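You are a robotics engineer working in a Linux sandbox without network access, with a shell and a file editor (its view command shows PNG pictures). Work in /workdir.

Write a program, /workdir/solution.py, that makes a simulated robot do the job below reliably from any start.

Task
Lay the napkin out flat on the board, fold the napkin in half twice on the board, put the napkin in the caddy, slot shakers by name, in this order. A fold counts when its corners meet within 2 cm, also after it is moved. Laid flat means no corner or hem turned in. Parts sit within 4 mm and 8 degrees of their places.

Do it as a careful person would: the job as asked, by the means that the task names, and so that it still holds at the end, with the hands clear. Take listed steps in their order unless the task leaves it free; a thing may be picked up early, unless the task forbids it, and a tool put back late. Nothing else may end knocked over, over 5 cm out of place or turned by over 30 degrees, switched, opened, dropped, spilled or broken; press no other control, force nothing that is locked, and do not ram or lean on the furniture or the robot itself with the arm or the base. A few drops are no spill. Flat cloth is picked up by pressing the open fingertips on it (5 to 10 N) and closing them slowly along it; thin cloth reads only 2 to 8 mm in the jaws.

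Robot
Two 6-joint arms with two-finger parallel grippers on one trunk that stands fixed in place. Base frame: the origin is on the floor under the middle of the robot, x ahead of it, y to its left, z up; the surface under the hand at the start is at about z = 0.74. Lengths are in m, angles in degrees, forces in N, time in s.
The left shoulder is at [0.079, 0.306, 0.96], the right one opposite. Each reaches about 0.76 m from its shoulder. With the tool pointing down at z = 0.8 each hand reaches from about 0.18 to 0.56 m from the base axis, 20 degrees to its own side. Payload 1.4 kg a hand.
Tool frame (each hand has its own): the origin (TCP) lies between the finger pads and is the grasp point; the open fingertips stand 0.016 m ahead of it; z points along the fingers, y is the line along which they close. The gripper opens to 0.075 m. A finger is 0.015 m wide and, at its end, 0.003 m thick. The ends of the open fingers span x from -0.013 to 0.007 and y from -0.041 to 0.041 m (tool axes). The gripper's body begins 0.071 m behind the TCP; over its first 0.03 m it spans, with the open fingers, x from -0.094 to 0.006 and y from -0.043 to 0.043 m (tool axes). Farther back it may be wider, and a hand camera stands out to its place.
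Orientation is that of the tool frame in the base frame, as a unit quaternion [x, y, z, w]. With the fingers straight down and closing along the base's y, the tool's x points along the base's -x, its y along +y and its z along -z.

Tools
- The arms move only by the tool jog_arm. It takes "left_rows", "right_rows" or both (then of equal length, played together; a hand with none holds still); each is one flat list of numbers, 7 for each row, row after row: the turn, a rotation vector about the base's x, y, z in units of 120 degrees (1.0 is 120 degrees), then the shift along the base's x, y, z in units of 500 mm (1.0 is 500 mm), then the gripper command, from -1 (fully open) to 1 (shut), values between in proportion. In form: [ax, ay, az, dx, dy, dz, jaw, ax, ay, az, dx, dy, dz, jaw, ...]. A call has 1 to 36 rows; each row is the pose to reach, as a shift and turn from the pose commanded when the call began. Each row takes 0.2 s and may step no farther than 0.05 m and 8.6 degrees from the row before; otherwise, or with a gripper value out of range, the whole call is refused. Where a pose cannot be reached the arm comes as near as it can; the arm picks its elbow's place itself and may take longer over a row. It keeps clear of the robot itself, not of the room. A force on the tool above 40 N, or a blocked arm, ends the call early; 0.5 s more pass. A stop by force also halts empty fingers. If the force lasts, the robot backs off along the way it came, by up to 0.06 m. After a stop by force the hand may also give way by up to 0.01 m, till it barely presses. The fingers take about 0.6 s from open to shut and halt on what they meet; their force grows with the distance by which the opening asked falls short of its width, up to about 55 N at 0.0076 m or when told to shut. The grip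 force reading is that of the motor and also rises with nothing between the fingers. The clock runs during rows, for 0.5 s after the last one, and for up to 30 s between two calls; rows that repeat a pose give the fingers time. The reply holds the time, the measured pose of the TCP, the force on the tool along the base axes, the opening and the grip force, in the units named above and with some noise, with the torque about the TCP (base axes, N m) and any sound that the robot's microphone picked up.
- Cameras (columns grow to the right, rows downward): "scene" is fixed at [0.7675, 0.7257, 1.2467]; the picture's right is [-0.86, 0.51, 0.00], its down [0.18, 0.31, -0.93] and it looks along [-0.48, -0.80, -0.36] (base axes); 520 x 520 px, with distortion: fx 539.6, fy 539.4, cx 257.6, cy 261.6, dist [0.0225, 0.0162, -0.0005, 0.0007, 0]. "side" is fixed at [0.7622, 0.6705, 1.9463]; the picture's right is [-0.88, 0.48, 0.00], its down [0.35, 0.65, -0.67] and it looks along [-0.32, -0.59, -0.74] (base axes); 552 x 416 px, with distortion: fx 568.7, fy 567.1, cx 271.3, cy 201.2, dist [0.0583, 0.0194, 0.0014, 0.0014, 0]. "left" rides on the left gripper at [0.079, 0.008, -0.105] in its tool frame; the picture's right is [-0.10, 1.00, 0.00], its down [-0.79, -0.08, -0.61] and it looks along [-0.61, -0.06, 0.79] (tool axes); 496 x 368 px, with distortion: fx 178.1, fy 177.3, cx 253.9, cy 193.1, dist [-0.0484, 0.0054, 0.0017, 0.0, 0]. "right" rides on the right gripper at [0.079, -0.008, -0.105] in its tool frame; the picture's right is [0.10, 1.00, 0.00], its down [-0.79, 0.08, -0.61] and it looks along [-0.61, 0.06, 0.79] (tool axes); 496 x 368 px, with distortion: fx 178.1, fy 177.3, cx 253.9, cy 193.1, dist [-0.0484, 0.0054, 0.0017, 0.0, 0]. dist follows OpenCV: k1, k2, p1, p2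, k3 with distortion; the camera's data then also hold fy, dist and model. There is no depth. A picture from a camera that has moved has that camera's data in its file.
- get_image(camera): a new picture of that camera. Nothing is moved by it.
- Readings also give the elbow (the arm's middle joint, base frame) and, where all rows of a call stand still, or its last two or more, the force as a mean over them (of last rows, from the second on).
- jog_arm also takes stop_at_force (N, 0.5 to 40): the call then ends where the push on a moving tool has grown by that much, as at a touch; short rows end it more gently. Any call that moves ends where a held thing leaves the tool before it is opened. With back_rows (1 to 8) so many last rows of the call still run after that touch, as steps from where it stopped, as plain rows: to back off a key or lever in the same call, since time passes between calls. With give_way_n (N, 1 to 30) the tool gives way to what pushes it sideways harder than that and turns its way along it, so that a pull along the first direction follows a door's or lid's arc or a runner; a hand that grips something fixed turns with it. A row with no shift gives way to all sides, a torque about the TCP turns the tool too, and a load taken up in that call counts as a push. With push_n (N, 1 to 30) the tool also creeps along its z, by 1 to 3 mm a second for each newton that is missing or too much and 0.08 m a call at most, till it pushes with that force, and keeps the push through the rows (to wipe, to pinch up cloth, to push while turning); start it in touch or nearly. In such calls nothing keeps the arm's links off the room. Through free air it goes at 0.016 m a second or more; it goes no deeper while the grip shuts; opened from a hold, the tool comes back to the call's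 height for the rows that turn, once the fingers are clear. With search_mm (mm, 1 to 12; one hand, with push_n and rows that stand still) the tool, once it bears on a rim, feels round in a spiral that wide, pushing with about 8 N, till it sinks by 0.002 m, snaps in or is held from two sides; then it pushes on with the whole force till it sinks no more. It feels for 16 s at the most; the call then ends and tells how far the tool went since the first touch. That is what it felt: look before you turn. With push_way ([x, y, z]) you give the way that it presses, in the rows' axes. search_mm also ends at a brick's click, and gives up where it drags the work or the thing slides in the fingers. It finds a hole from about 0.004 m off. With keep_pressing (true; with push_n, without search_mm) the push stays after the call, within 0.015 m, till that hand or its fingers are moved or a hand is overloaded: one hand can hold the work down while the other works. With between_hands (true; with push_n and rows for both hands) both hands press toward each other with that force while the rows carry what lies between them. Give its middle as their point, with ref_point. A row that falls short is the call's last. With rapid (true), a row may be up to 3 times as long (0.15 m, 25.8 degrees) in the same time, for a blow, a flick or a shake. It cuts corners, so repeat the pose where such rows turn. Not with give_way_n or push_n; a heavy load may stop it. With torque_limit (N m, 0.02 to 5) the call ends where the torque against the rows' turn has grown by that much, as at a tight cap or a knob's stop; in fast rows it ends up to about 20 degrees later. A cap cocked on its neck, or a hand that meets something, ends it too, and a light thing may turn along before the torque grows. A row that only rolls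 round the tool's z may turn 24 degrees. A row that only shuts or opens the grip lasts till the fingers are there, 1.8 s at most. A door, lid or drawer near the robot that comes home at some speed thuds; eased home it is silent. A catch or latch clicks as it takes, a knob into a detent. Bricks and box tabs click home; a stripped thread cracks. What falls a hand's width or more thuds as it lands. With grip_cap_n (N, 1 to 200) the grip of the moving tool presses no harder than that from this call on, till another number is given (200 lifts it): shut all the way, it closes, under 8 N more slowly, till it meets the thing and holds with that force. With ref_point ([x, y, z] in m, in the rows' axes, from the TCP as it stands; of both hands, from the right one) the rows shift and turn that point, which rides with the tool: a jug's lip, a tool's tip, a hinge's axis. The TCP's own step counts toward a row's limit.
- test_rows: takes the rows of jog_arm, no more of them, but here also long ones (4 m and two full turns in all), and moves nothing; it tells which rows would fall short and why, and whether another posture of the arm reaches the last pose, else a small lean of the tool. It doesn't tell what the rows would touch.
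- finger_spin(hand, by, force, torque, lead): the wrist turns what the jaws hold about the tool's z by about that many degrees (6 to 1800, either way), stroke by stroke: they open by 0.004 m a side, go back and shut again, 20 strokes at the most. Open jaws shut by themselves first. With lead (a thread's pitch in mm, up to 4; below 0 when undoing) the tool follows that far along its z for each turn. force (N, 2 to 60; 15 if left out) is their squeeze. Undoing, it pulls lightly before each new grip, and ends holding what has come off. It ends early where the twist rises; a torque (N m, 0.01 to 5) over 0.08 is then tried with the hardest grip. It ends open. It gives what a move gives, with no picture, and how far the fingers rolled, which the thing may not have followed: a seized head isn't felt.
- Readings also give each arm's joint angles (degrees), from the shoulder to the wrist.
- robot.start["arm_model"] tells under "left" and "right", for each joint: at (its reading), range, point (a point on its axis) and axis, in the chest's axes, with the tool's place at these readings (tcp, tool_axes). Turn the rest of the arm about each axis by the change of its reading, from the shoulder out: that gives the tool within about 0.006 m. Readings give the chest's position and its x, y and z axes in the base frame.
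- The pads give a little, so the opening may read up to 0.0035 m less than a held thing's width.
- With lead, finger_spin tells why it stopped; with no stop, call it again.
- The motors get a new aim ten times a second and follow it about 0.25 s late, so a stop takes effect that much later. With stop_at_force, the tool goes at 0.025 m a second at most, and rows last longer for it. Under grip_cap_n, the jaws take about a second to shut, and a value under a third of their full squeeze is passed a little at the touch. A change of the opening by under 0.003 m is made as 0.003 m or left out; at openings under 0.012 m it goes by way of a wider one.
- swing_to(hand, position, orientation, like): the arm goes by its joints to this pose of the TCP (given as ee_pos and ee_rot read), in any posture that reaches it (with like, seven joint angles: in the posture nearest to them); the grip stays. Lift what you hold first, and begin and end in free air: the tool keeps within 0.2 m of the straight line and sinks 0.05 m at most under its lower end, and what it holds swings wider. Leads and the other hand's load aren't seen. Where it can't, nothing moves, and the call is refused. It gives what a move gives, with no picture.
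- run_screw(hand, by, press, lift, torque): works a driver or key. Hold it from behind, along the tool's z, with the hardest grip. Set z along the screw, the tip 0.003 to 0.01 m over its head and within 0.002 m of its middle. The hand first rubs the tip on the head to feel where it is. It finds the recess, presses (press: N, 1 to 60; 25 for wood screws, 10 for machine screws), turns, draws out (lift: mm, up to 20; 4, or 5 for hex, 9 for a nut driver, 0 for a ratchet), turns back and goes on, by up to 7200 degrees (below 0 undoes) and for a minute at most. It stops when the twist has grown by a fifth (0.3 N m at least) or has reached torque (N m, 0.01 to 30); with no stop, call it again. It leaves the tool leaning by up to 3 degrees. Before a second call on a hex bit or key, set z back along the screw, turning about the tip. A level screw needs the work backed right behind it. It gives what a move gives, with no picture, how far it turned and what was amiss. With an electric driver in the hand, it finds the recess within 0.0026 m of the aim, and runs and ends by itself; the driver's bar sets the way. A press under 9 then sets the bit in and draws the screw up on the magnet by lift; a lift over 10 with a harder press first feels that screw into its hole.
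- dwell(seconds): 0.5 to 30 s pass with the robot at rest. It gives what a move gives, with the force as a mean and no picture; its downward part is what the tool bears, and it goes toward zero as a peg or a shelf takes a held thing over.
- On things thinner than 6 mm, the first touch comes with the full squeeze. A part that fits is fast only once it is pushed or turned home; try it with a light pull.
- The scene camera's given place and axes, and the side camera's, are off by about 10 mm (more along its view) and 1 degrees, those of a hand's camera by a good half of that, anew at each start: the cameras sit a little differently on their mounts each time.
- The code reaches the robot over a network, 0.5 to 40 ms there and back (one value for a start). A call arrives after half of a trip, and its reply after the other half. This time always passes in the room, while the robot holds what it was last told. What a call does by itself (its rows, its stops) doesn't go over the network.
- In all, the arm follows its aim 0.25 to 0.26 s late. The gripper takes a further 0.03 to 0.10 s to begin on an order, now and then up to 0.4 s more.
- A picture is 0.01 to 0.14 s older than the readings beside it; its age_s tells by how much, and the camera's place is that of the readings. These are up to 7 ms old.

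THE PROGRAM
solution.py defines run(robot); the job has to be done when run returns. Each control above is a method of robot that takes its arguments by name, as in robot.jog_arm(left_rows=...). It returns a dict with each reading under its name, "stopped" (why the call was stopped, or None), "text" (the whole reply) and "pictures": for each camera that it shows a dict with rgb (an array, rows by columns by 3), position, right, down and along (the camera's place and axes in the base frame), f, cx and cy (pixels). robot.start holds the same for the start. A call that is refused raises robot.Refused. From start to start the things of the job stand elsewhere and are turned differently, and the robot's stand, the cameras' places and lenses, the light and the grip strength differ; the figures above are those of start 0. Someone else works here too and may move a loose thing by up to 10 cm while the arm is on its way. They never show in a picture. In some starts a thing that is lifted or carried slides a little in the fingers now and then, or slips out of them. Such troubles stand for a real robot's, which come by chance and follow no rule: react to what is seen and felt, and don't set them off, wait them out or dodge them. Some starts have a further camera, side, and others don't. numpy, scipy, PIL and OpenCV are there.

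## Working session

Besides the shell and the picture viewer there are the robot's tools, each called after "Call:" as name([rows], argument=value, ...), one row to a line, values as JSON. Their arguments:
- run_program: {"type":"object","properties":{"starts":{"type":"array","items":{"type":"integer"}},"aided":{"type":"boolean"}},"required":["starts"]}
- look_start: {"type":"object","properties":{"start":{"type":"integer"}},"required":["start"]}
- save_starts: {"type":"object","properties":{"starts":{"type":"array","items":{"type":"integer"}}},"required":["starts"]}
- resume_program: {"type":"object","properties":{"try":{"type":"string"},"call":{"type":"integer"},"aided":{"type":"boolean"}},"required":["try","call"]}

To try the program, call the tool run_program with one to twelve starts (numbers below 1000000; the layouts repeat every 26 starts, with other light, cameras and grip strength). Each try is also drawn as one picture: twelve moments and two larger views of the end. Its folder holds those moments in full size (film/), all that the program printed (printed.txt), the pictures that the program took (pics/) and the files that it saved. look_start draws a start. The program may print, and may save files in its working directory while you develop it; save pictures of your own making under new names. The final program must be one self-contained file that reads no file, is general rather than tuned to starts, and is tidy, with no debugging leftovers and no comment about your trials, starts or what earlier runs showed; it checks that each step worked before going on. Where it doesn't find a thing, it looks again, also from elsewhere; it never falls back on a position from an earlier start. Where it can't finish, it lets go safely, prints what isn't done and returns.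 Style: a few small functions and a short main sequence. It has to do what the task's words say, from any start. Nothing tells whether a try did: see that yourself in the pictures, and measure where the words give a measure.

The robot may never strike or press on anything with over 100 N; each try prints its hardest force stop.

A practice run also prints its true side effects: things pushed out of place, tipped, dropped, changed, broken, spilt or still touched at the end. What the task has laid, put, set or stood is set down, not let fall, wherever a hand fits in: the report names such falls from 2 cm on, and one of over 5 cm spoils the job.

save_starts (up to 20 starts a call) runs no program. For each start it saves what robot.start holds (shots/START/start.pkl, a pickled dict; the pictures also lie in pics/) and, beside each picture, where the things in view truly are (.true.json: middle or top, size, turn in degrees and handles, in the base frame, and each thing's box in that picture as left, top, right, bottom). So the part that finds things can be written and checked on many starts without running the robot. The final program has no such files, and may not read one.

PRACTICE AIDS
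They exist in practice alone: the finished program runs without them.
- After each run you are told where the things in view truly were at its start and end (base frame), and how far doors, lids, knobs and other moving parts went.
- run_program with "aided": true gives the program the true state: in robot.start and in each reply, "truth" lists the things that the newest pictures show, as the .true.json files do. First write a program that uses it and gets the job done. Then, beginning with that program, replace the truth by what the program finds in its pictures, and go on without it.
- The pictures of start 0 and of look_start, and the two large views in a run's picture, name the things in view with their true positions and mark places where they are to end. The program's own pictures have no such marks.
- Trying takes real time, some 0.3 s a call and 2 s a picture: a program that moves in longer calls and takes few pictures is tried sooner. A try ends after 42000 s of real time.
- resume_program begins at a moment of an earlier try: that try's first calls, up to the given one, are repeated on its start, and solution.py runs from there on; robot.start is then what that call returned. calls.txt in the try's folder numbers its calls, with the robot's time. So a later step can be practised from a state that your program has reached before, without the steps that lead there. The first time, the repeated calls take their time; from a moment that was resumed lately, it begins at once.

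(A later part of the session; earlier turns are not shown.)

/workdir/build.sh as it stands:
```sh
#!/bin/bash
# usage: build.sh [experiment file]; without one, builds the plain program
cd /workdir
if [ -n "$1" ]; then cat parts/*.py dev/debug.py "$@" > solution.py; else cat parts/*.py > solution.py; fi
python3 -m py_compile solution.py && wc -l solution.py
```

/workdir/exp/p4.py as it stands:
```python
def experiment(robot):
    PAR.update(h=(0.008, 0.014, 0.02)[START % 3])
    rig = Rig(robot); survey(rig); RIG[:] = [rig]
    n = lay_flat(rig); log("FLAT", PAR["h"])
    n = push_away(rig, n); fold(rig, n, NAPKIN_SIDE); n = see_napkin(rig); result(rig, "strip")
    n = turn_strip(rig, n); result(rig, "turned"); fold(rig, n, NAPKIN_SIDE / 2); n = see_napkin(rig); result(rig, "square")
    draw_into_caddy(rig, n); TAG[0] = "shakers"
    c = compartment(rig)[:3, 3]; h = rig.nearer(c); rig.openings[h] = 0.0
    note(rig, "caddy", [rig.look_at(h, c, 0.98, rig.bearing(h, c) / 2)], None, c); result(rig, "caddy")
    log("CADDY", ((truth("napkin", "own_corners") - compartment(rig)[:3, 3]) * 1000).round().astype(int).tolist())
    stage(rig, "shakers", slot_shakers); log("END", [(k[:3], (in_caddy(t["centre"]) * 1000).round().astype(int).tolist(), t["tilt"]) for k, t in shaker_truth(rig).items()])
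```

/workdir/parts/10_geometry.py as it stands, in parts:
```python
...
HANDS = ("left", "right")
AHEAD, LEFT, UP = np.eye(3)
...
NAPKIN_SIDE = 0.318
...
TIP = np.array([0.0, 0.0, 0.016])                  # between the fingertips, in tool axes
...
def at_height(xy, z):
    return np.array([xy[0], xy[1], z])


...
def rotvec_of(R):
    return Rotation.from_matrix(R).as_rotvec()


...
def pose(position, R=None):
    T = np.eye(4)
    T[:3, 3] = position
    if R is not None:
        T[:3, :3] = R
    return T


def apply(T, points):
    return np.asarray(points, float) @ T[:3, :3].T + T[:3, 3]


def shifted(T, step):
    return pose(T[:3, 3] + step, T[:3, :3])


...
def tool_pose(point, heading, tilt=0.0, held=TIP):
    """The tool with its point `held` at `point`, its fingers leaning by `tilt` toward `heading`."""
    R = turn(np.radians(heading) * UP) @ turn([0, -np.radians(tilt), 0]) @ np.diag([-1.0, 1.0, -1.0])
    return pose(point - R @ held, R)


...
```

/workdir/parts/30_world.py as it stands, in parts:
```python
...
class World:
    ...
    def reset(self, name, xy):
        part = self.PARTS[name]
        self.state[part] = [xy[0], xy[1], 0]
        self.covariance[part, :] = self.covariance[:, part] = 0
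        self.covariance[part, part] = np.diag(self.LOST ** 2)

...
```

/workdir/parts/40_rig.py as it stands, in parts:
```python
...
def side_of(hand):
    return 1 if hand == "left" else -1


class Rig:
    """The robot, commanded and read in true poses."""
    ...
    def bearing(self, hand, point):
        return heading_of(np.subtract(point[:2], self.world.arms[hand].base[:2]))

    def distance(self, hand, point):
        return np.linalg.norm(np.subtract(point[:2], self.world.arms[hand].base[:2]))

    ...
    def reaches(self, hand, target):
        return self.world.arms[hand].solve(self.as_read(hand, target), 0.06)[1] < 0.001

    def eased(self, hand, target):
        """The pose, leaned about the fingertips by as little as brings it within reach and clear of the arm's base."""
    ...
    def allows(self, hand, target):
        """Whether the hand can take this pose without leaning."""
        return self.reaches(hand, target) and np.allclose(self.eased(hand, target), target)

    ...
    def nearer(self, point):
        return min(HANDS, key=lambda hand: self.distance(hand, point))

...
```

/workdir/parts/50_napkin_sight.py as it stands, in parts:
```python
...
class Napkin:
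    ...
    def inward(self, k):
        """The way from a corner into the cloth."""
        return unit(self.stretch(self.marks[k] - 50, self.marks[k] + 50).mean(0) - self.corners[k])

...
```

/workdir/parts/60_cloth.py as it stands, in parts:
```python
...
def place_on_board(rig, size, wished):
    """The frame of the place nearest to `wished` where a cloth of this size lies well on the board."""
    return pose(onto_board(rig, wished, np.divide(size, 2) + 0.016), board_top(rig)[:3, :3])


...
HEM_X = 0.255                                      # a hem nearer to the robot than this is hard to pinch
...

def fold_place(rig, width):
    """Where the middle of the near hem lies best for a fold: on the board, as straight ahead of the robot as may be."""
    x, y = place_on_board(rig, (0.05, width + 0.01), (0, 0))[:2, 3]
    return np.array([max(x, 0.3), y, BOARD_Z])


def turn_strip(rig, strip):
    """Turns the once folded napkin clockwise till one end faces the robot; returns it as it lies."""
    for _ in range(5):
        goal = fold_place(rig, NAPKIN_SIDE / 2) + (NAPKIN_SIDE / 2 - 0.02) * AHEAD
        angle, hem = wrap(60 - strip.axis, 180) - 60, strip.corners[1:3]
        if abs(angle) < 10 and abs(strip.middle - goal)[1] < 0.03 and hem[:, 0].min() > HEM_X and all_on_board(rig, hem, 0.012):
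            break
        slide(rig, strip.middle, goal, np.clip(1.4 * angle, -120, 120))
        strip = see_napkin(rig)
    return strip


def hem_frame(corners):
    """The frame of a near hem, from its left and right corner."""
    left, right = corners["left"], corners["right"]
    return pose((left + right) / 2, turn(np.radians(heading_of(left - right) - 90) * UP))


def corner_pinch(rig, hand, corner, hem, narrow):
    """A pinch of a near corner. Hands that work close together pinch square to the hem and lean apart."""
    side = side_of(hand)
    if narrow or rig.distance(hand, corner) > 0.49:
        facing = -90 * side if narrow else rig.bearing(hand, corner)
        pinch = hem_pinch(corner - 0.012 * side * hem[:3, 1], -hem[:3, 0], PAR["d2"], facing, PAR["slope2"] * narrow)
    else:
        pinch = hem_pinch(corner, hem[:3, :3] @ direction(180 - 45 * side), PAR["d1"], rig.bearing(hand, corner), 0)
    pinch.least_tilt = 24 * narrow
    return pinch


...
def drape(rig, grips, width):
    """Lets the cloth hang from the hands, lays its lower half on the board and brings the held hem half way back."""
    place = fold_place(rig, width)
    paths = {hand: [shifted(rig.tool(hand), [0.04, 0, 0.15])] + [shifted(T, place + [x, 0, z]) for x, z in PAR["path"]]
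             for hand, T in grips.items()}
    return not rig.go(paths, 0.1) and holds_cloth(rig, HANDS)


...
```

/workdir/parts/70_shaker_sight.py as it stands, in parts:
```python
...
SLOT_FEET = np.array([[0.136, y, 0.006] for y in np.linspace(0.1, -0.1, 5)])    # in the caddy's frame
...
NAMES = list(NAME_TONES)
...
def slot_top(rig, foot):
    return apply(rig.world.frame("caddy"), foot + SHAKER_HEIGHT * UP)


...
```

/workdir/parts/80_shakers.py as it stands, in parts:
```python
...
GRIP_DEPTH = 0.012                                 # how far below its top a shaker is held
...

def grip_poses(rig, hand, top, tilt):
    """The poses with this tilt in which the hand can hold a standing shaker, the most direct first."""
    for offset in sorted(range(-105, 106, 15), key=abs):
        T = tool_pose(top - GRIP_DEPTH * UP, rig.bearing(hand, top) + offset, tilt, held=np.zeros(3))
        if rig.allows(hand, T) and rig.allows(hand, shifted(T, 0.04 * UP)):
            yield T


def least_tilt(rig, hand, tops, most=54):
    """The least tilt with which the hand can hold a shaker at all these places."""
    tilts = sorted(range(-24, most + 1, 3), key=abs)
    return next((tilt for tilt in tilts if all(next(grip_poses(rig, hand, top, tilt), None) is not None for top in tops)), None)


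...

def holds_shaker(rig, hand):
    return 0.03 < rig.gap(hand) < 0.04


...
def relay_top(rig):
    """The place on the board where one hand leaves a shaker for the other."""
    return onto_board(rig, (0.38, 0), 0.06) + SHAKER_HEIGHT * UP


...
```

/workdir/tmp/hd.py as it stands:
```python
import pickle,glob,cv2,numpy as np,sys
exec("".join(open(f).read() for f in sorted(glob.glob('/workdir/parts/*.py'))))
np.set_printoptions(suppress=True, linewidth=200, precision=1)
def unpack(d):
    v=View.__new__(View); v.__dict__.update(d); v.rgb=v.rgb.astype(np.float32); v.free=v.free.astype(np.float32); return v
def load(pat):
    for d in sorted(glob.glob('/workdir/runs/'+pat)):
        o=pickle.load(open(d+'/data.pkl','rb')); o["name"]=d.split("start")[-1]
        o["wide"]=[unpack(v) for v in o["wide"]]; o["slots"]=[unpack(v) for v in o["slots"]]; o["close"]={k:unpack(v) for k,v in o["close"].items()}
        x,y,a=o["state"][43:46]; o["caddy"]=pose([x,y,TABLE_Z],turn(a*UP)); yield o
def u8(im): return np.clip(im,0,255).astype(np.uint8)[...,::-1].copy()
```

```bash
cd /workdir; cat > tmp/reach.py <<'E'
exec(open('/workdir/tmp/hd.py').read())
import json,time
PAR = dict(d1=0.027, d2=0.032, slope2=0.002, spring=0.9, h=0.012, path=[(-0.09, 0.335), (-0.065, 0.3), (0.005, 0.255), (0.13, 0.14), (0.09, 0.13), (0.04, 0.1)], carry=[(-0.06, 0.12, 0.049), (-0.01, 0.01, 0.034), (0.09, -0.09, 0.014)])
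class R0: pass
def lean(rig,h,T):
    E=rig.eased(h,T); a=int(round(np.degrees(np.linalg.norm(rotvec_of(E[:3,:3]@T[:3,:3].T))))); return ("%d"%a)+("" if rig.reaches(h,E) else "!")
for s in map(int,sys.argv[1:]):
    r=R0(); r.start=pickle.load(open(f'/workdir/shots/{s}/start.pkl','rb')); rig=Rig(r); T={}
    for f in glob.glob(f'/workdir/shots/{s}/pics/*.true.json'):
        for t in json.load(open(f))['things']: T.setdefault(t['name'],t)
    c=np.array(T['caddy'].get('top',T['caddy'].get('centre'))); c[0]+=0.036*('top' in T['caddy']); b=T['board'].get('top',T['board'].get('centre'))
    rig.world.reset("board",b); rig.world.reset("caddy",c); print("==",s,b[:2])
    for width in (0.318,0.159):
        place=fold_place(rig,width)
        mid=place_on_board(rig,0.328,(0.42,0))[:3,3]-0.159*AHEAD if width>0.2 else place-0.02*AHEAD; mid[0]=max(mid[0],0.255)
        C={h:mid+side_of(h)*width/2*LEFT for h in HANDS}; hem=hem_frame(C); out=[]
        for h in HANDS:
            p=corner_pinch(rig,h,C[h],hem,width<0.2); P=p.pose(rig,h); R=P[:3,:3]; G=pose(side_of(h)*width/2*LEFT+0.9*(p.first-C[h])*[1,1,0]-R@TIP,R)
            out.append("%s h%d t%d e%s: "%(h[0],p.heading,round(np.degrees(np.arccos(-R[2,2]))),lean(rig,h,P))+" ".join(lean(rig,h,shifted(G,place+[x,0,z])) for x,z in PAR["path"]+[(0,0.012)]))
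        print("  ",(place*1000).round()[:2]," | ".join(out))
    t0=time.time(); out=[]
    for j,n in enumerate(NAMES):
        top=at_height(T[n+" shaker"]["centre"],0.826); goal=slot_top(rig,SLOT_FEET[j]); rt=relay_top(rig)
        d=[least_tilt(rig,h,[top,goal],27) for h in HANDS]
        out.append("%s"%d if any(x is not None for x in d) else "%s>%s"%([least_tilt(rig,h,[top,rt]) for h in HANDS][0],least_tilt(rig,rig.nearer(goal),[rt,goal])))
    print("  "," ".join(out),"%.0fs"%(time.time()-t0))
E
(python3 tmp/reach.py 0 1 2 4 5 6 7 > tmp/r1.txt &  python3 tmp/reach.py 9 10 12 13 14 21 23 > tmp/r2.txt; wait); cat tmp/r1.txt tmp/r2.txt
```

```text
== 0 [0.41, -0.222]
   [ 300. -202.] l h-134 t0 e0: 24 18 15 12 3 0 0 | r h-45 t0 e0: 30 18 6 0 0 0 0
   [ 300. -122.] l h-90 t24 e0: 3 0 0 0 0 0 0 | r h90 t24 e0: 15 6 0 0 0 0 0
   18>0 [None, 0] 0>18 [None, 24] 0>33 36s
== 1 [0.502, -0.015]
   [353.   0.] l h45 t0 e0: 21 15 6 3 0 0 0 | r h-45 t0 e0: 21 15 6 3 0 0 0
   [353.   0.] l h-90 t24 e0: 6 0 0 0 0 0 0 | r h90 t24 e0: 6 0 0 0 0 0 0
   0>24 0>24 33>27 0>27 0>30 58s
== 2 [0.515, 0.082]
   [366.  62.] l h45 t0 e0: 24 15 6 3 0 0 0 | r h-45 t0 e0: 21 15 9 9 0 0 0
   [366.   0.] l h-90 t24 e0: 6 0 0 0 0 0 0 | r h90 t24 e0: 6 0 0 0 0 0 0
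   24>27 0>27 21>24 0>24 0>27 66s
== 4 [0.344, -0.21]
   [ 300. -190.] l h-135 t0 e0: 24 18 12 9 3 0 0 | r h-44 t0 e2: 30 18 6 0 0 0 0
   [ 300. -110.] l h-90 t24 e0: 3 0 0 0 0 0 0 | r h90 t24 e0: 12 3 0 0 0 0 0
   [None, -18] [None, -15] [None, 27] [None, -6] [None, 24] 25s
== 5 [0.359, 0.344]
   [300. 324.] l h44 t0 e0: 24 15 6 0 0 0 0 | r h90 t12 e0: 30 27 27 27 21 15 6
   [300. 244.] l h-90 t24 e0: 0! 27 6 0 0 0 0 | r h90 t24 e0: 18 15 15 18 12 3 0
   [0, None] [0, None] [24, None] [24, None] 0>33 30s
== 6 [0.514, -0.116]
   [365. -96.] l h45 t0 e0: 21 15 12 12 3 0 0 | r h-45 t0 e0: 24 15 6 3 0 0 0
   [365. -16.] l h-90 t24 e0: 6 0 0 3 0 0 0 | r h90 t24 e0: 6 0 0 0 0 0 0
   0>27 0>27 24>30 0>33 0>39 52s
== 7 [0.409, -0.005]
   [300.   0.] l h45 t0 e0: 24 15 6 0 0 0 0 | r h-45 t0 e0: 24 15 6 0 0 0 0
   [300.   0.] l h-90 t24 e0: 3 0 0 0 0 0 0 | r h90 t24 e0: 3 0 0 0 0 0 0
   0>0 0>0 0>0 0>0 0>0 41s
== 9 [0.441, 0.137]
   [300. 117.] l h45 t0 e0: 33 18 6 0 0 0 0 | r h134 t0 e0: 21 15 9 0 0 0 0
   [300.  38.] l h-90 t24 e0: 6 0 0 0 0 0 0 | r h90 t24 e0: 3 0 0 0 0 0 0
   0>21 0>-15 0>-3 0>0 0>0 53s
== 10 [0.408, -0.11]
   [300. -90.] l h-134 t0 e0: 21 15 6 0 0 0 0 | r h-45 t0 e0: 30 18 6 0 0 0 0
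   [300. -10.] l h-90 t24 e0: 3 0 0 0 0 0 0 | r h90 t24 e0: 3 0 0 0 0 0 0
   0>0 0>0 0>0 [None, 21] 0>18 37s
== 12 [0.509, -0.205]
   [ 360. -185.] l h-134 t0 e0: 24 18 15 18 9 0 0 | r h-45 t0 e0: 24 15 6 3 0 0 0
   [ 360. -105.] l h-90 t24 e0: 6 3 3 9 0 0 0 | r h90 t24 e0: 12 3 0 0 0 0 0
   36>30 0>33 33>39 0>45 0>51 52s
== 13 [0.44, -0.26]
   [ 300. -240.] l h-134 t0 e0: 27 21 18 18 12 3 0 | r h-45 t0 e0: 30 18 6 0 0 0 0
   [ 300. -160.] l h-90 t24 e0: 6 3 0 6 0 0 0 | r h90 t24 e0: 24 12 0 0 0 0 0
   36>24 -18>30 -18>33 -18>42 -18>48 51s
== 14 [0.402, 0.197]
   [300. 177.] l h44 t0 e4: 33 18 6 0 0 0 0 | r h134 t0 e0: 24 18 12 6 0 0 0
   [300.  98.] l h-90 t24 e0: 12 3 0 0 0 0 0 | r h90 t24 e0: 3 0 0 0 0 0 0
   0>0 0>0 0>0 0>0 0>0 49s
== 21 [0.357, -0.068]
   [300. -48.] l h45 t0 e0: 21 15 6 0 0 0 0 | r h-45 t0 e0: 27 18 6 0 0 0 0
   [300.   0.] l h-90 t24 e0: 3 0 0 0 0 0 0 | r h90 t24 e0: 3 0 0 0 0 0 0
   0>0 -24>0 0>0 [None, 18] 0>0 28s
== 23 [0.346, -0.262]
   [ 300. -242.] l h-134 t0 e0: 27 21 18 18 12 3 0 | r h-44 t0 e0: 30 18 6 0 0 0 0
   [ 300. -162.] l h-90 t24 e0: 6 3 3 6 0 0 0 | r h90 t24 e0: 24 12 0 0 0 0 0
   [None, 0] [None, 0] [None, -9] [None, 24] 18>30 27s
```

```bash
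cd /workdir; python3 - <<'E'
s=open('parts/60_cloth.py').read()
s=s.replace('PAR["d1"], rig.bearing(hand, corner), 0)','PAR["d1"], 45 * side, 0)').replace("max(x, 0.3), y","max(x, 0.32), y")
open('parts/60_cloth.py','w').write(s)
s=open('parts/80_shakers.py').read()
a=s.index("def grip_poses"); b=s.index("def holds_shaker")
s=s[:a]+'''def grip_poses(rig, hand, top, tilt, offsets):
    """Those poses for holding a standing shaker that the hand can take; `offsets` turn it from facing straight out."""
    poses = (tool_pose(top - GRIP_DEPTH * UP, rig.bearing(hand, top) + offset, tilt, held=np.zeros(3)) for offset in offsets)
    return [T for T in poses if all(rig.reaches(hand, shifted(T, z * UP)) for z in (0.04, 0)) and rig.allows(hand, T)]


def least_tilt(rig, hand, tops, most=54):
    """The least tilt with which the hand can hold a shaker at all these places; close to its base it leans inward."""
    distances = [rig.distance(hand, top) for top in tops]
    if min(distances) < 0.215:
        tilts, offsets = range(0, -31, -6), (0, 105, -105)
    else:
        tilts, offsets = range(3 * max(int((max(distances) - 0.52) / 0.012), 0), most + 1, 3), (0,)
    return next((tilt for tilt in tilts if all(grip_poses(rig, hand, top, tilt, offsets) for top in tops)), None)


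def roomiest_grip(rig, hand, top, tilt, neighbours):
    """The pose for holding a shaker that keeps the fingers off its neighbours, or None."""
    def room(T):
        fingers = apply(T, [[-0.004, -0.032, 0], [-0.004, 0.032, 0]])
        return min([0.036] + [np.linalg.norm((finger - beside)[:2]) for finger in fingers for beside in neighbours])
    return max(grip_poses(rig, hand, top, tilt, sorted(range(-105, 106, 15), key=abs)), key=room, default=None)


'''+s[b:]
open('parts/80_shakers.py','w').write(s)
E
(python3 tmp/reach.py 0 1 2 4 5 6 7 > tmp/r1.txt &  python3 tmp/reach.py 9 10 12 13 14 21 23 > tmp/r2.txt; wait); cat tmp/r1.txt tmp/r2.txt | grep -v "^==" | awk 'NR%3!=2' ; grep -c "!" tmp/r?.txt; grep -A2 "== 5" tmp/r1.txt
```

```text
   [ 320. -202.] l h45 t0 e0: 21 15 12 15 6 0 0 | r h-45 t0 e0: 27 18 6 0 0 0 0
   18>9 [None, 12] 12>18 [None, 24] 12>33 1s
   [353.   0.] l h45 t0 e0: 21 15 6 3 0 0 0 | r h-45 t0 e0: 21 15 6 3 0 0 0
   9>24 0>24 33>27 0>27 0>30 1s
   [366.  62.] l h45 t0 e0: 24 15 6 3 0 0 0 | r h-45 t0 e0: 21 15 9 9 0 0 0
   24>27 0>27 21>24 0>24 0>27 1s
   [ 320. -190.] l h45 t0 e0: 21 15 12 12 6 0 0 | r h-44 t0 e2: 30 18 6 0 0 0 0
   [None, 18] [None, 18] [None, 27] [None, 15] [None, 24] 0s
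   [320. 324.] l h45 t0 e0: 24 15 9 3 0 0 0 | r h90 t12 e0: 30 27 27 30 24 15 6
   [9, None] [9, None] [24, None] [24, None] 9>33 0s
   [365. -96.] l h45 t0 e0: 21 15 12 12 3 0 0 | r h-45 t0 e0: 24 15 6 3 0 0 0
   3>27 0>27 24>30 0>33 0>39 1s
   [320.   0.] l h45 t0 e0: 24 15 6 0 0 0 0 | r h-45 t0 e0: 24 15 6 0 0 0 0
   0>3 0>0 0>3 0>6 0>9 0s
   [320. 117.] l h45 t0 e0: 30 18 6 0 0 0 0 | r h-45 t0 e0: 21 15 9 6 0 0 0
   0>21 0>18 9>15 0>15 0>15 1s
   [320. -90.] l h45 t0 e0: 21 15 9 3 0 0 0 | r h-45 t0 e0: 27 18 6 0 0 0 0
   0>3 0>6 9>9 [None, 21] 0>18 1s
   [ 360. -185.] l h45 t0 e0: 21 18 15 21 12 0 0 | r h-45 t0 e0: 24 15 6 3 0 0 0
   36>30 9>33 33>39 9>45 9>51 1s
   [ 320. -240.] l h45 t0 e0: 24 18 15 21 12 3 0 | r h-45 t0 e0: 27 18 6 0 0 0 0
   36>24 18>30 18>33 18>42 18>48 1s
   [320. 177.] l h45 t0 e4: 30 18 6 0 0 0 0 | r h-45 t0 e0: 21 15 12 12 3 0 0
   0>15 0>9 6>6 0>6 0>6 0s
   [320. -48.] l h45 t0 e0: 21 15 6 0 0 0 0 | r h-45 t0 e0: 27 15 6 0 0 0 0
   0>0 -24>0 0>0 [None, 18] 0>3 1s
   [ 320. -242.] l h45 t0 e0: 24 18 15 21 12 3 0 | r h-44 t0 e0: 27 18 6 0 0 0 0
   [None, 3] [None, 9] [None, 15] [None, 24] 18>30 1s
tmp/r1.txt:1
tmp/r2.txt:0
== 5 [0.359, 0.344]
   [320. 324.] l h45 t0 e0: 24 15 9 3 0 0 0 | r h90 t12 e0: 30 27 27 30 24 15 6
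   [320. 244.] l h-90 t24 e0: 0! 21 6 0 0 0 0 | r h90 t24 e0: 18 15 15 21 15 6 0
```

```bash
cd /workdir; python3 - <<'E'
s=open('parts/60_cloth.py').read()
a=s.index("def fold_place"); b=s.index("def turn_strip")
s=s[:a]+'''def hem_place(rig, width, least_x):
    """The middle of a near hem that lies on the board and as straight ahead of the robot as may be."""
    return place_on_board(rig, (0.04, width + 0.01), (least_x, 0))[:3, 3]


'''+s[b:]
s=s.replace("fold_place(rig, NAPKIN_SIDE / 2) + (NAPKIN_SIDE / 2 - 0.02) * AHEAD","hem_place(rig, NAPKIN_SIDE / 2, HEM_X + 0.025) + NAPKIN_SIDE / 2 * AHEAD")
s=s.replace("place = fold_place(rig, width)","place = hem_place(rig, width, 0.35 if width < 0.2 else 0.32)")
open('parts/60_cloth.py','w').write(s)
s=open('tmp/reach.py').read()
s=s.replace("place=fold_place(rig,width)","place=hem_place(rig, width, 0.35 if width < 0.2 else 0.32)").replace("place-0.02*AHEAD","hem_place(rig,width,0.28)")
open('tmp/reach.py','w').write(s)
E
python3 tmp/reach.py 5 13 14 12 2; ./build.sh exp/base.py exp/wrap.py exp/p4.py
```

```text
== 5 [0.359, 0.344]
   [320. 324.] l h45 t0 e0: 24 15 9 3 0 0 0 | r h90 t12 e0: 30 27 27 30 24 15 6
   [350. 244.] l h-90 t24 e0: 30 18 6 0 0 0 0 | r h90 t24 e0: 21 18 18 24 18 9 0
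   [9, None] [9, None] [24, None] [24, None] 9>33 0s
== 13 [0.44, -0.26]
   [ 320. -240.] l h45 t0 e0: 24 18 15 21 12 3 0 | r h-45 t0 e0: 27 18 6 0 0 0 0
   [ 350. -160.] l h-90 t24 e0: 9 6 9 15 6 0 0 | r h90 t24 e0: 18 9 0 0 0 0 0
   36>24 18>30 18>33 18>42 18>48 1s
== 14 [0.402, 0.197]
   [320. 177.] l h45 t0 e4: 30 18 6 0 0 0 0 | r h-45 t0 e0: 21 15 12 12 3 0 0
   [350.  98.] l h-90 t24 e0: 9 3 0 0 0 0 0 | r h90 t24 e0: 6 0 0 6 0 0 0
   0>15 0>9 6>6 0>6 0>6 0s
== 12 [0.509, -0.205]
   [ 355. -185.] l h45 t0 e0: 21 18 15 18 12 0 0 | r h-45 t0 e0: 24 15 6 0 0 0 0
   [ 355. -105.] l h-90 t24 e0: 6 3 0 9 0 0 0 | r h90 t24 e0: 12 3 0 0 0 0 0
   36>30 9>33 33>39 9>45 9>51 1s
== 2 [0.515, 0.082]
   [361.  62.] l h45 t0 e0: 24 15 6 3 0 0 0 | r h-45 t0 e0: 21 15 9 9 0 0 0
   [361.   0.] l h-90 t24 e0: 6 0 0 0 0 0 0 | r h90 t24 e0: 6 0 0 0 0 0 0
   24>27 0>27 21>24 0>24 0>27 1s
1520 solution.py
```

Call:
run_program(starts=[7,12,5,13,14,21,2,10,9], aided=true)

```text
start 7: the program ran to its end; ended at 1845 s after 1128 calls; force stops 2, the hardest at 40 N; side effects: basil shaker broken; picture: runs/094_start7/film.png
truly, at the start (base frame, m): napkin middle [0.411, 0.031, 0.775], its own corners [[0.547, -0.047, 0.777], [0.526, 0.146, 0.763], [0.293, 0.042, 0.763], [0.308, -0.086, 0.763]], 43% lying open; board top [0.409, -0.005, 0.762], turned -90.0 degrees; caddy top [0.353, -0.37, 0.746], turned -90.0 degrees; cheese shaker middle [0.482, 0.283, 0.788], turned 172.0 degrees; chili shaker middle [0.281, 0.364, 0.788], turned -1.0 degrees; basil shaker middle [0.501, 0.37, 0.788], turned 93.0 degrees; garlic shaker middle [0.351, 0.264, 0.788], turned 51.0 degrees; fennel shaker middle [0.422, 0.32, 0.788], turned 15.0 degrees; board middle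 [0.409, -0.005, 0.751], turned -90.0 degrees; shaker stand middle [0.411, 0.341, 0.753], turned -86.0 degrees; caddy middle [0.389, -0.37, 0.755], turned -90.0 degrees
truly, at the end (base frame, m): napkin middle [0.398, -0.384, 0.751], its own corners [[0.303, -0.323, 0.747], [0.356, -0.274, 0.752], [0.375, -0.276, 0.755], [0.32, -0.337, 0.752]], 30% lying open; board top [0.409, -0.005, 0.762], turned -90.0 degrees; caddy top [0.366, -0.371, 0.746], turned -89.0 degrees; cheese shaker middle [0.592, -0.022, 0.78], turned -19.0 degrees; chili shaker middle [0.537, -0.27, 0.784], turned -159.0 degrees; basil shaker middle [-8.722, 2.01, -60.03], turned 142.0 degrees; garlic shaker middle [0.54, -0.418, 0.784], turned 0.0 degrees; fennel shaker middle [0.377, 0.005, 0.8], turned -35.0 degrees; caddy middle [0.403, -0.37, 0.755], turned -89.0 degrees; shaker stand middle [0.411, 0.341, 0.753], turned -86.0 degrees

start 12: the program ran to its end; ended at 795 s after 591 calls; force stops 0; side effects: none; picture: runs/094_start12/film.png
truly, at the start (base frame, m): napkin middle [0.54, -0.223, 0.775], its own corners [[0.684, -0.269, 0.776], [0.621, -0.086, 0.763], [0.422, -0.236, 0.763], [0.463, -0.364, 0.763]], 44% lying open; board top [0.509, -0.205, 0.762], turned -90.0 degrees; caddy top [0.453, -0.57, 0.746], turned -90.0 degrees; cheese shaker middle [0.634, 0.085, 0.788], turned 60.0 degrees; chili shaker middle [0.331, 0.137, 0.778], turned -65.0 degrees; basil shaker middle [0.643, 0.159, 0.788], turned -4.0 degrees; garlic shaker middle [0.459, 0.07, 0.788], turned 27.0 degrees; fennel shaker middle [0.48, 0.173, 0.788], turned 136.0 degrees; board middle [0.509, -0.205, 0.751], turned -90.0 degrees; shaker stand middle [0.537, 0.142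, 0.753], turned -86.0 degrees
truly, at the end (base frame, m): napkin middle [0.432, -0.576, 0.755], its own corners [[0.394, -0.52, 0.755], [0.346, -0.507, 0.747], [0.372, -0.492, 0.752], [0.396, -0.532, 0.759]], 25% lying open; board top [0.509, -0.205, 0.762], turned -90.0 degrees; caddy top [0.409, -0.554, 0.746], turned -84.0 degrees; cheese shaker middle [0.624, -0.474, 0.778], turned -36.0 degrees; chili shaker middle [0.575, -0.488, 0.784], turned -148.0 degrees; basil shaker middle [0.625, -0.423, 0.771], turned -99.0 degrees; garlic shaker middle [0.847, -0.307, 0.758], turned 58.0 degrees; fennel shaker middle [0.583, -0.586, 0.784], turned -3.0 degrees; caddy middle [0.445, -0.551, 0.755], turned -84.0 degrees; board middle [0.509, -0.205, 0.751], turned -90.0 degrees

start 5: the program ran to its end; ended at 533 s after 420 calls; force stops 0; side effects: none; picture: runs/094_start5/film.png
truly, at the start (base frame, m): napkin middle [0.366, 0.384, 0.776], its own corners [[0.508, 0.328, 0.775], [0.465, 0.517, 0.763], [0.239, 0.374, 0.763], [0.28, 0.25, 0.763]], 43% lying open; board top [0.359, 0.344, 0.762], turned -87.0 degrees; caddy top [0.303, -0.02, 0.746], turned -90.0 degrees; cheese shaker middle [0.437, 0.629, 0.788], turned -135.0 degrees; chili shaker middle [0.246, 0.72, 0.788], turned -86.0 degrees; basil shaker middle [0.443, 0.71, 0.788], turned 69.0 degrees; garlic shaker middle [0.234, 0.647, 0.788], turned -176.0 degrees; fennel shaker middle [0.312, 0.719, 0.788], turned 149.0 degrees; caddy middle [0.339, -0.02, 0.755], turned -90.0 degrees; board middle [0.359, 0.344, 0.751], turned -87.0 degrees; shaker stand middle [0.344, 0.686, 0.753], turned -86.0 degrees
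truly, at the end (base frame, m): napkin middle [0.383, 0.213, 0.767], its own corners [[0.33, 0.294, 0.765], [0.323, 0.302, 0.763], [0.335, 0.297, 0.763], [0.325, 0.289, 0.785]], 25% lying open; board top [0.359, 0.344, 0.762], turned -87.0 degrees; caddy top [0.302, -0.019, 0.746], turned -90.0 degrees; cheese shaker middle [0.475, 0.08, 0.784], turned 125.0 degrees; chili shaker middle [0.473, 0.031, 0.784], turned 145.0 degrees; basil shaker middle [0.475, -0.019, 0.784], turned -32.0 degrees; garlic shaker middle [0.473, -0.067, 0.784], turned 60.0 degrees; fennel shaker middle [0.475, -0.116, 0.784], turned 60.0 degrees; caddy middle [0.339, -0.019, 0.755], turned -90.0 degrees; board middle [0.359, 0.344, 0.751], turned -87.0 degrees; shaker stand middle [0.344, 0.686, 0.753], turned -86.0 degrees

start 13: the program ran to its end; ended at 745 s after 572 calls; force stops 0; side effects: none; picture: runs/094_start13/film.png
truly, at the start (base frame, m): napkin middle [0.485, -0.249, 0.775], its own corners [[0.631, -0.287, 0.775], [0.559, -0.107, 0.763], [0.364, -0.266, 0.763], [0.414, -0.395, 0.763]], 45% lying open; board top [0.44, -0.26, 0.762], turned -90.0 degrees; caddy top [0.403, -0.62, 0.746], turned -90.0 degrees; cheese shaker middle [0.613, 0.032, 0.778], turned -3.0 degrees; chili shaker middle [0.294, 0.038, 0.788], turned -175.0 degrees; basil shaker middle [0.501, 0.108, 0.788], turned -110.0 degrees; garlic shaker middle [0.396, 0.016, 0.788], turned -109.0 degrees; fennel shaker middle [0.419, 0.124, 0.788], turned -2.0 degrees; board middle [0.44, -0.26, 0.751], turned -90.0 degrees; shaker stand middle [0.421, 0.095, 0.753], turned -81.0 degrees
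truly, at the end (base frame, m): napkin middle [0.367, -0.606, 0.753], its own corners [[0.295, -0.532, 0.749], [0.282, -0.54, 0.747], [0.328, -0.502, 0.752], [0.309, -0.551, 0.756]], 28% lying open; board top [0.439, -0.259, 0.762], turned -90.0 degrees; caddy top [0.337, -0.589, 0.746], turned -90.0 degrees; cheese shaker middle [0.576, -0.522, 0.778], turned -90.0 degrees; chili shaker middle [0.58, -0.575, 0.778], turned 97.0 degrees; basil shaker middle [0.397, -0.146, 0.78], turned -113.0 degrees; garlic shaker middle [0.372, -0.077, 0.78], turned -31.0 degrees; fennel shaker middle [0.51, -0.638, 0.784], turned -94.0 degrees; caddy middle [0.374, -0.589, 0.755], turned -90.0 degrees; board middle [0.439, -0.259, 0.751], turned -90.0 degrees

start 14: the program ran to its end; ended at 750 s after 550 calls; force stops 0; side effects: none; picture: runs/094_start14/film.png
truly, at the start (base frame, m): napkin middle [0.396, 0.222, 0.775], its own corners [[0.543, 0.162, 0.776], [0.494, 0.35, 0.763], [0.271, 0.222, 0.763], [0.297, 0.1, 0.763]], 44% lying open; board top [0.402, 0.197, 0.762], turned -89.0 degrees; caddy top [0.353, -0.17, 0.746], turned -90.0 degrees; cheese shaker middle [0.458, 0.458, 0.788], turned -66.0 degrees; chili shaker middle [0.266, 0.518, 0.788], turned 17.0 degrees; basil shaker middle [0.473, 0.543, 0.788], turned -91.0 degrees; garlic shaker middle [0.326, 0.467, 0.788], turned -91.0 degrees; fennel shaker middle [0.408, 0.574, 0.788], turned -41.0 degrees; caddy middle [0.389, -0.17, 0.755], turned -90.0 degrees; board middle [0.402, 0.197, 0.751], turned -89.0 degrees; shaker stand middle [0.397, 0.505, 0.753], turned -91.0 degrees
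truly, at the end (base frame, m): napkin middle [0.342, 0.114, 0.768], its own corners [[0.284, -0.033, 0.741], [0.245, 0.147, 0.764], [0.335, 0.22, 0.767], [0.331, 0.227, 0.763]], 33% lying open; board top [0.402, 0.197, 0.762], turned -89.0 degrees; caddy top [0.362, -0.177, 0.746], turned -91.0 degrees; cheese shaker middle [0.318, -0.024, 0.758], turned -89.0 degrees; chili shaker middle [0.348, 0.097, 0.783], turned -136.0 degrees; basil shaker middle [0.533, -0.178, 0.784], turned -168.0 degrees; garlic shaker middle [0.423, 0.029, 0.78], turned -126.0 degrees; fennel shaker middle [0.33, 0.033, 0.78], turned 70.0 degrees; caddy middle [0.399, -0.177, 0.755], turned -91.0 degrees; shaker stand middle [0.397, 0.505, 0.753], turned -91.0 degrees; board middle [0.402, 0.197, 0.751], turned -89.0 degrees

start 21: the program ran to its end; ended at 677 s after 507 calls; force stops 0; side effects: none; picture: runs/094_start21/film.png
truly, at the start (base frame, m): napkin middle [0.37, -0.089, 0.775], its own corners [[0.522, -0.132, 0.777], [0.461, 0.049, 0.763], [0.251, -0.111, 0.763], [0.291, -0.229, 0.763]], 44% lying open; board top [0.357, -0.068, 0.762], turned -90.0 degrees; caddy top [0.303, -0.42, 0.746], turned -90.0 degrees; cheese shaker middle [0.412, 0.207, 0.788], turned -91.0 degrees; chili shaker middle [0.228, 0.289, 0.788], turned -91.0 degrees; basil shaker middle [0.506, 0.315, 0.778], turned 72.0 degrees; garlic shaker middle [0.207, 0.219, 0.788], turned 55.0 degrees; fennel shaker middle [0.351, 0.276, 0.788], turned -165.0 degrees; board middle [0.357, -0.068, 0.751], turned -90.0 degrees; shaker stand middle [0.322, 0.248, 0.753], turned -91.0 degrees; caddy middle [0.339, -0.42, 0.755], turned -90.0 degrees
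truly, at the end (base frame, m): napkin middle [0.343, -0.44, 0.752], its own corners [[0.317, -0.368, 0.749], [0.286, -0.345, 0.751], [0.311, -0.321, 0.754], [0.306, -0.383, 0.751]], 28% lying open; board top [0.357, -0.068, 0.762], turned -90.0 degrees; caddy top [0.303, -0.42, 0.746], turned -90.0 degrees; cheese shaker middle [0.412, 0.207, 0.788], turned -91.0 degrees; chili shaker middle [0.475, -0.321, 0.784], turned 49.0 degrees; basil shaker middle [0.506, 0.315, 0.778], turned 72.0 degrees; garlic shaker middle [0.207, 0.219, 0.788], turned 55.0 degrees; fennel shaker middle [0.352, 0.281, 0.788], turned -166.0 degrees; caddy middle [0.339, -0.42, 0.755], turned -90.0 degrees; shaker stand middle [0.322, 0.248, 0.753], turned -91.0 degrees

start 2: the program ran to its end; ended at 593 s after 428 calls; force stops 0; side effects: none; picture: runs/094_start2/film.png
truly, at the start (base frame, m): napkin middle [0.481, 0.127, 0.775], its own corners [[0.637, 0.095, 0.763], [0.554, 0.27, 0.763], [0.365, 0.101, 0.765], [0.424, -0.023, 0.763]], 45% lying open; board top [0.515, 0.082, 0.762], turned -90.0 degrees; caddy top [0.453, -0.27, 0.746], turned -90.0 degrees; cheese shaker middle [0.625, 0.342, 0.788], turned 95.0 degrees; chili shaker middle [0.319, 0.401, 0.778], turned -155.0 degrees; basil shaker middle [0.598, 0.429, 0.788], turned 10.0 degrees; garlic shaker middle [0.419, 0.372, 0.788], turned -5.0 degrees; fennel shaker middle [0.486, 0.45, 0.788], turned 114.0 degrees; board middle [0.515, 0.082, 0.751], turned -90.0 degrees; caddy middle [0.489, -0.27, 0.755], turned -90.0 degrees; shaker stand middle [0.518, 0.405, 0.753], turned -88.0 degrees
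truly, at the end (base frame, m): napkin middle [0.478, -0.292, 0.754], its own corners [[0.334, -0.314, 0.773], [0.469, -0.163, 0.749], [0.443, -0.18, 0.747], [0.396, -0.259, 0.747]], 38% lying open; board top [0.515, 0.082, 0.762], turned -90.0 degrees; caddy top [0.456, -0.267, 0.746], turned -91.0 degrees; cheese shaker middle [0.629, -0.171, 0.784], turned 33.0 degrees; chili shaker middle [0.629, -0.221, 0.784], turned 134.0 degrees; basil shaker middle [0.547, 0.444, 0.768], turned 73.0 degrees; garlic shaker middle [0.402, 0.062, 0.78], turned -18.0 degrees; fennel shaker middle [0.627, -0.319, 0.784], turned -22.0 degrees; caddy middle [0.493, -0.267, 0.755], turned -91.0 degrees; shaker stand middle [0.518, 0.405, 0.753], turned -88.0 degrees; board middle [0.515, 0.082, 0.751], turned -90.0 degrees

start 10: the program ran to its end; ended at 692 s after 534 calls; force stops 0; side effects: none; picture: runs/094_start10/film.png
truly, at the start (base frame, m): napkin middle [0.387, -0.066, 0.776], its own corners [[0.534, -0.124, 0.776], [0.495, 0.063, 0.763], [0.272, -0.072, 0.763], [0.297, -0.197, 0.763]], 45% lying open; board top [0.408, -0.11, 0.762], turned -89.0 degrees; caddy top [0.353, -0.47, 0.746], turned -90.0 degrees; cheese shaker middle [0.465, 0.176, 0.788], turned 16.0 degrees; chili shaker middle [0.299, 0.269, 0.788], turned 133.0 degrees; basil shaker middle [0.559, 0.253, 0.778], turned -124.0 degrees; garlic shaker middle [0.305, 0.195, 0.788], turned 95.0 degrees; fennel shaker middle [0.428, 0.243, 0.788], turned 31.0 degrees; board middle [0.408, -0.11, 0.751], turned -89.0 degrees; shaker stand middle [0.357, 0.221, 0.753], turned -87.0 degrees; caddy middle [0.389, -0.47, 0.755], turned -90.0 degrees
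truly, at the end (base frame, m): napkin middle [0.378, -0.495, 0.753], its own corners [[0.324, -0.442, 0.748], [0.277, -0.431, 0.751], [0.287, -0.421, 0.747], [0.32, -0.444, 0.748]], 24% lying open; board top [0.408, -0.11, 0.762], turned -89.0 degrees; caddy top [0.353, -0.47, 0.746], turned -90.0 degrees; cheese shaker middle [0.525, -0.373, 0.784], turned -108.0 degrees; chili shaker middle [0.524, -0.42, 0.784], turned -5.0 degrees; basil shaker middle [0.588, 0.212, 0.758], turned -143.0 degrees; garlic shaker middle [0.523, -0.52, 0.784], turned -25.0 degrees; fennel shaker middle [0.394, 0.106, 0.773], turned 41.0 degrees; caddy middle [0.389, -0.47, 0.755], turned -90.0 degrees; shaker stand middle [0.357, 0.221, 0.753], turned -87.0 degrees; board middle [0.408, -0.11, 0.751], turned -89.0 degrees

start 9: the program ran to its end; ended at 918 s after 693 calls; force stops 0; side effects: none; picture: runs/094_start9/film.png
truly, at the start (base frame, m): napkin middle [0.436, 0.174, 0.776], its own corners [[0.573, 0.097, 0.774], [0.563, 0.211, 0.793], [0.315, 0.196, 0.763], [0.329, 0.057, 0.763]], 40% lying open; board top [0.441, 0.137, 0.762], turned -90.0 degrees; caddy top [0.403, -0.22, 0.746], turned -90.0 degrees; cheese shaker middle [0.464, 0.389, 0.788], turned -164.0 degrees; chili shaker middle [0.338, 0.529, 0.788], turned 32.0 degrees; basil shaker middle [0.505, 0.513, 0.788], turned -115.0 degrees; garlic shaker middle [0.311, 0.392, 0.788], turned -165.0 degrees; fennel shaker middle [0.425, 0.504, 0.788], turned -175.0 degrees; board middle [0.441, 0.137, 0.751], turned -90.0 degrees; shaker stand middle [0.405, 0.459, 0.753], turned -91.0 degrees; caddy middle [0.439, -0.22, 0.755], turned -90.0 degrees
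truly, at the end (base frame, m): napkin middle [0.291, -0.211, 0.755], its own corners [[0.266, -0.163, 0.778], [0.231, -0.109, 0.747], [0.256, -0.09, 0.752], [0.284, -0.163, 0.754]], 25% lying open; board top [0.441, 0.137, 0.762], turned -90.0 degrees; caddy top [0.28, -0.202, 0.746], turned -102.0 degrees; cheese shaker middle [0.558, -0.083, 0.758], turned 85.0 degrees; chili shaker middle [0.584, -0.178, 0.778], turned -63.0 degrees; basil shaker middle [0.538, -0.15, 0.758], turned 138.0 degrees; garlic shaker middle [0.575, -0.281, 0.778], turned 165.0 degrees; fennel shaker middle [0.578, -0.235, 0.758], turned 117.0 degrees; shaker stand middle [0.405, 0.459, 0.753], turned -91.0 degrees; caddy middle [0.315, -0.21, 0.755], turned -102.0 degrees
```

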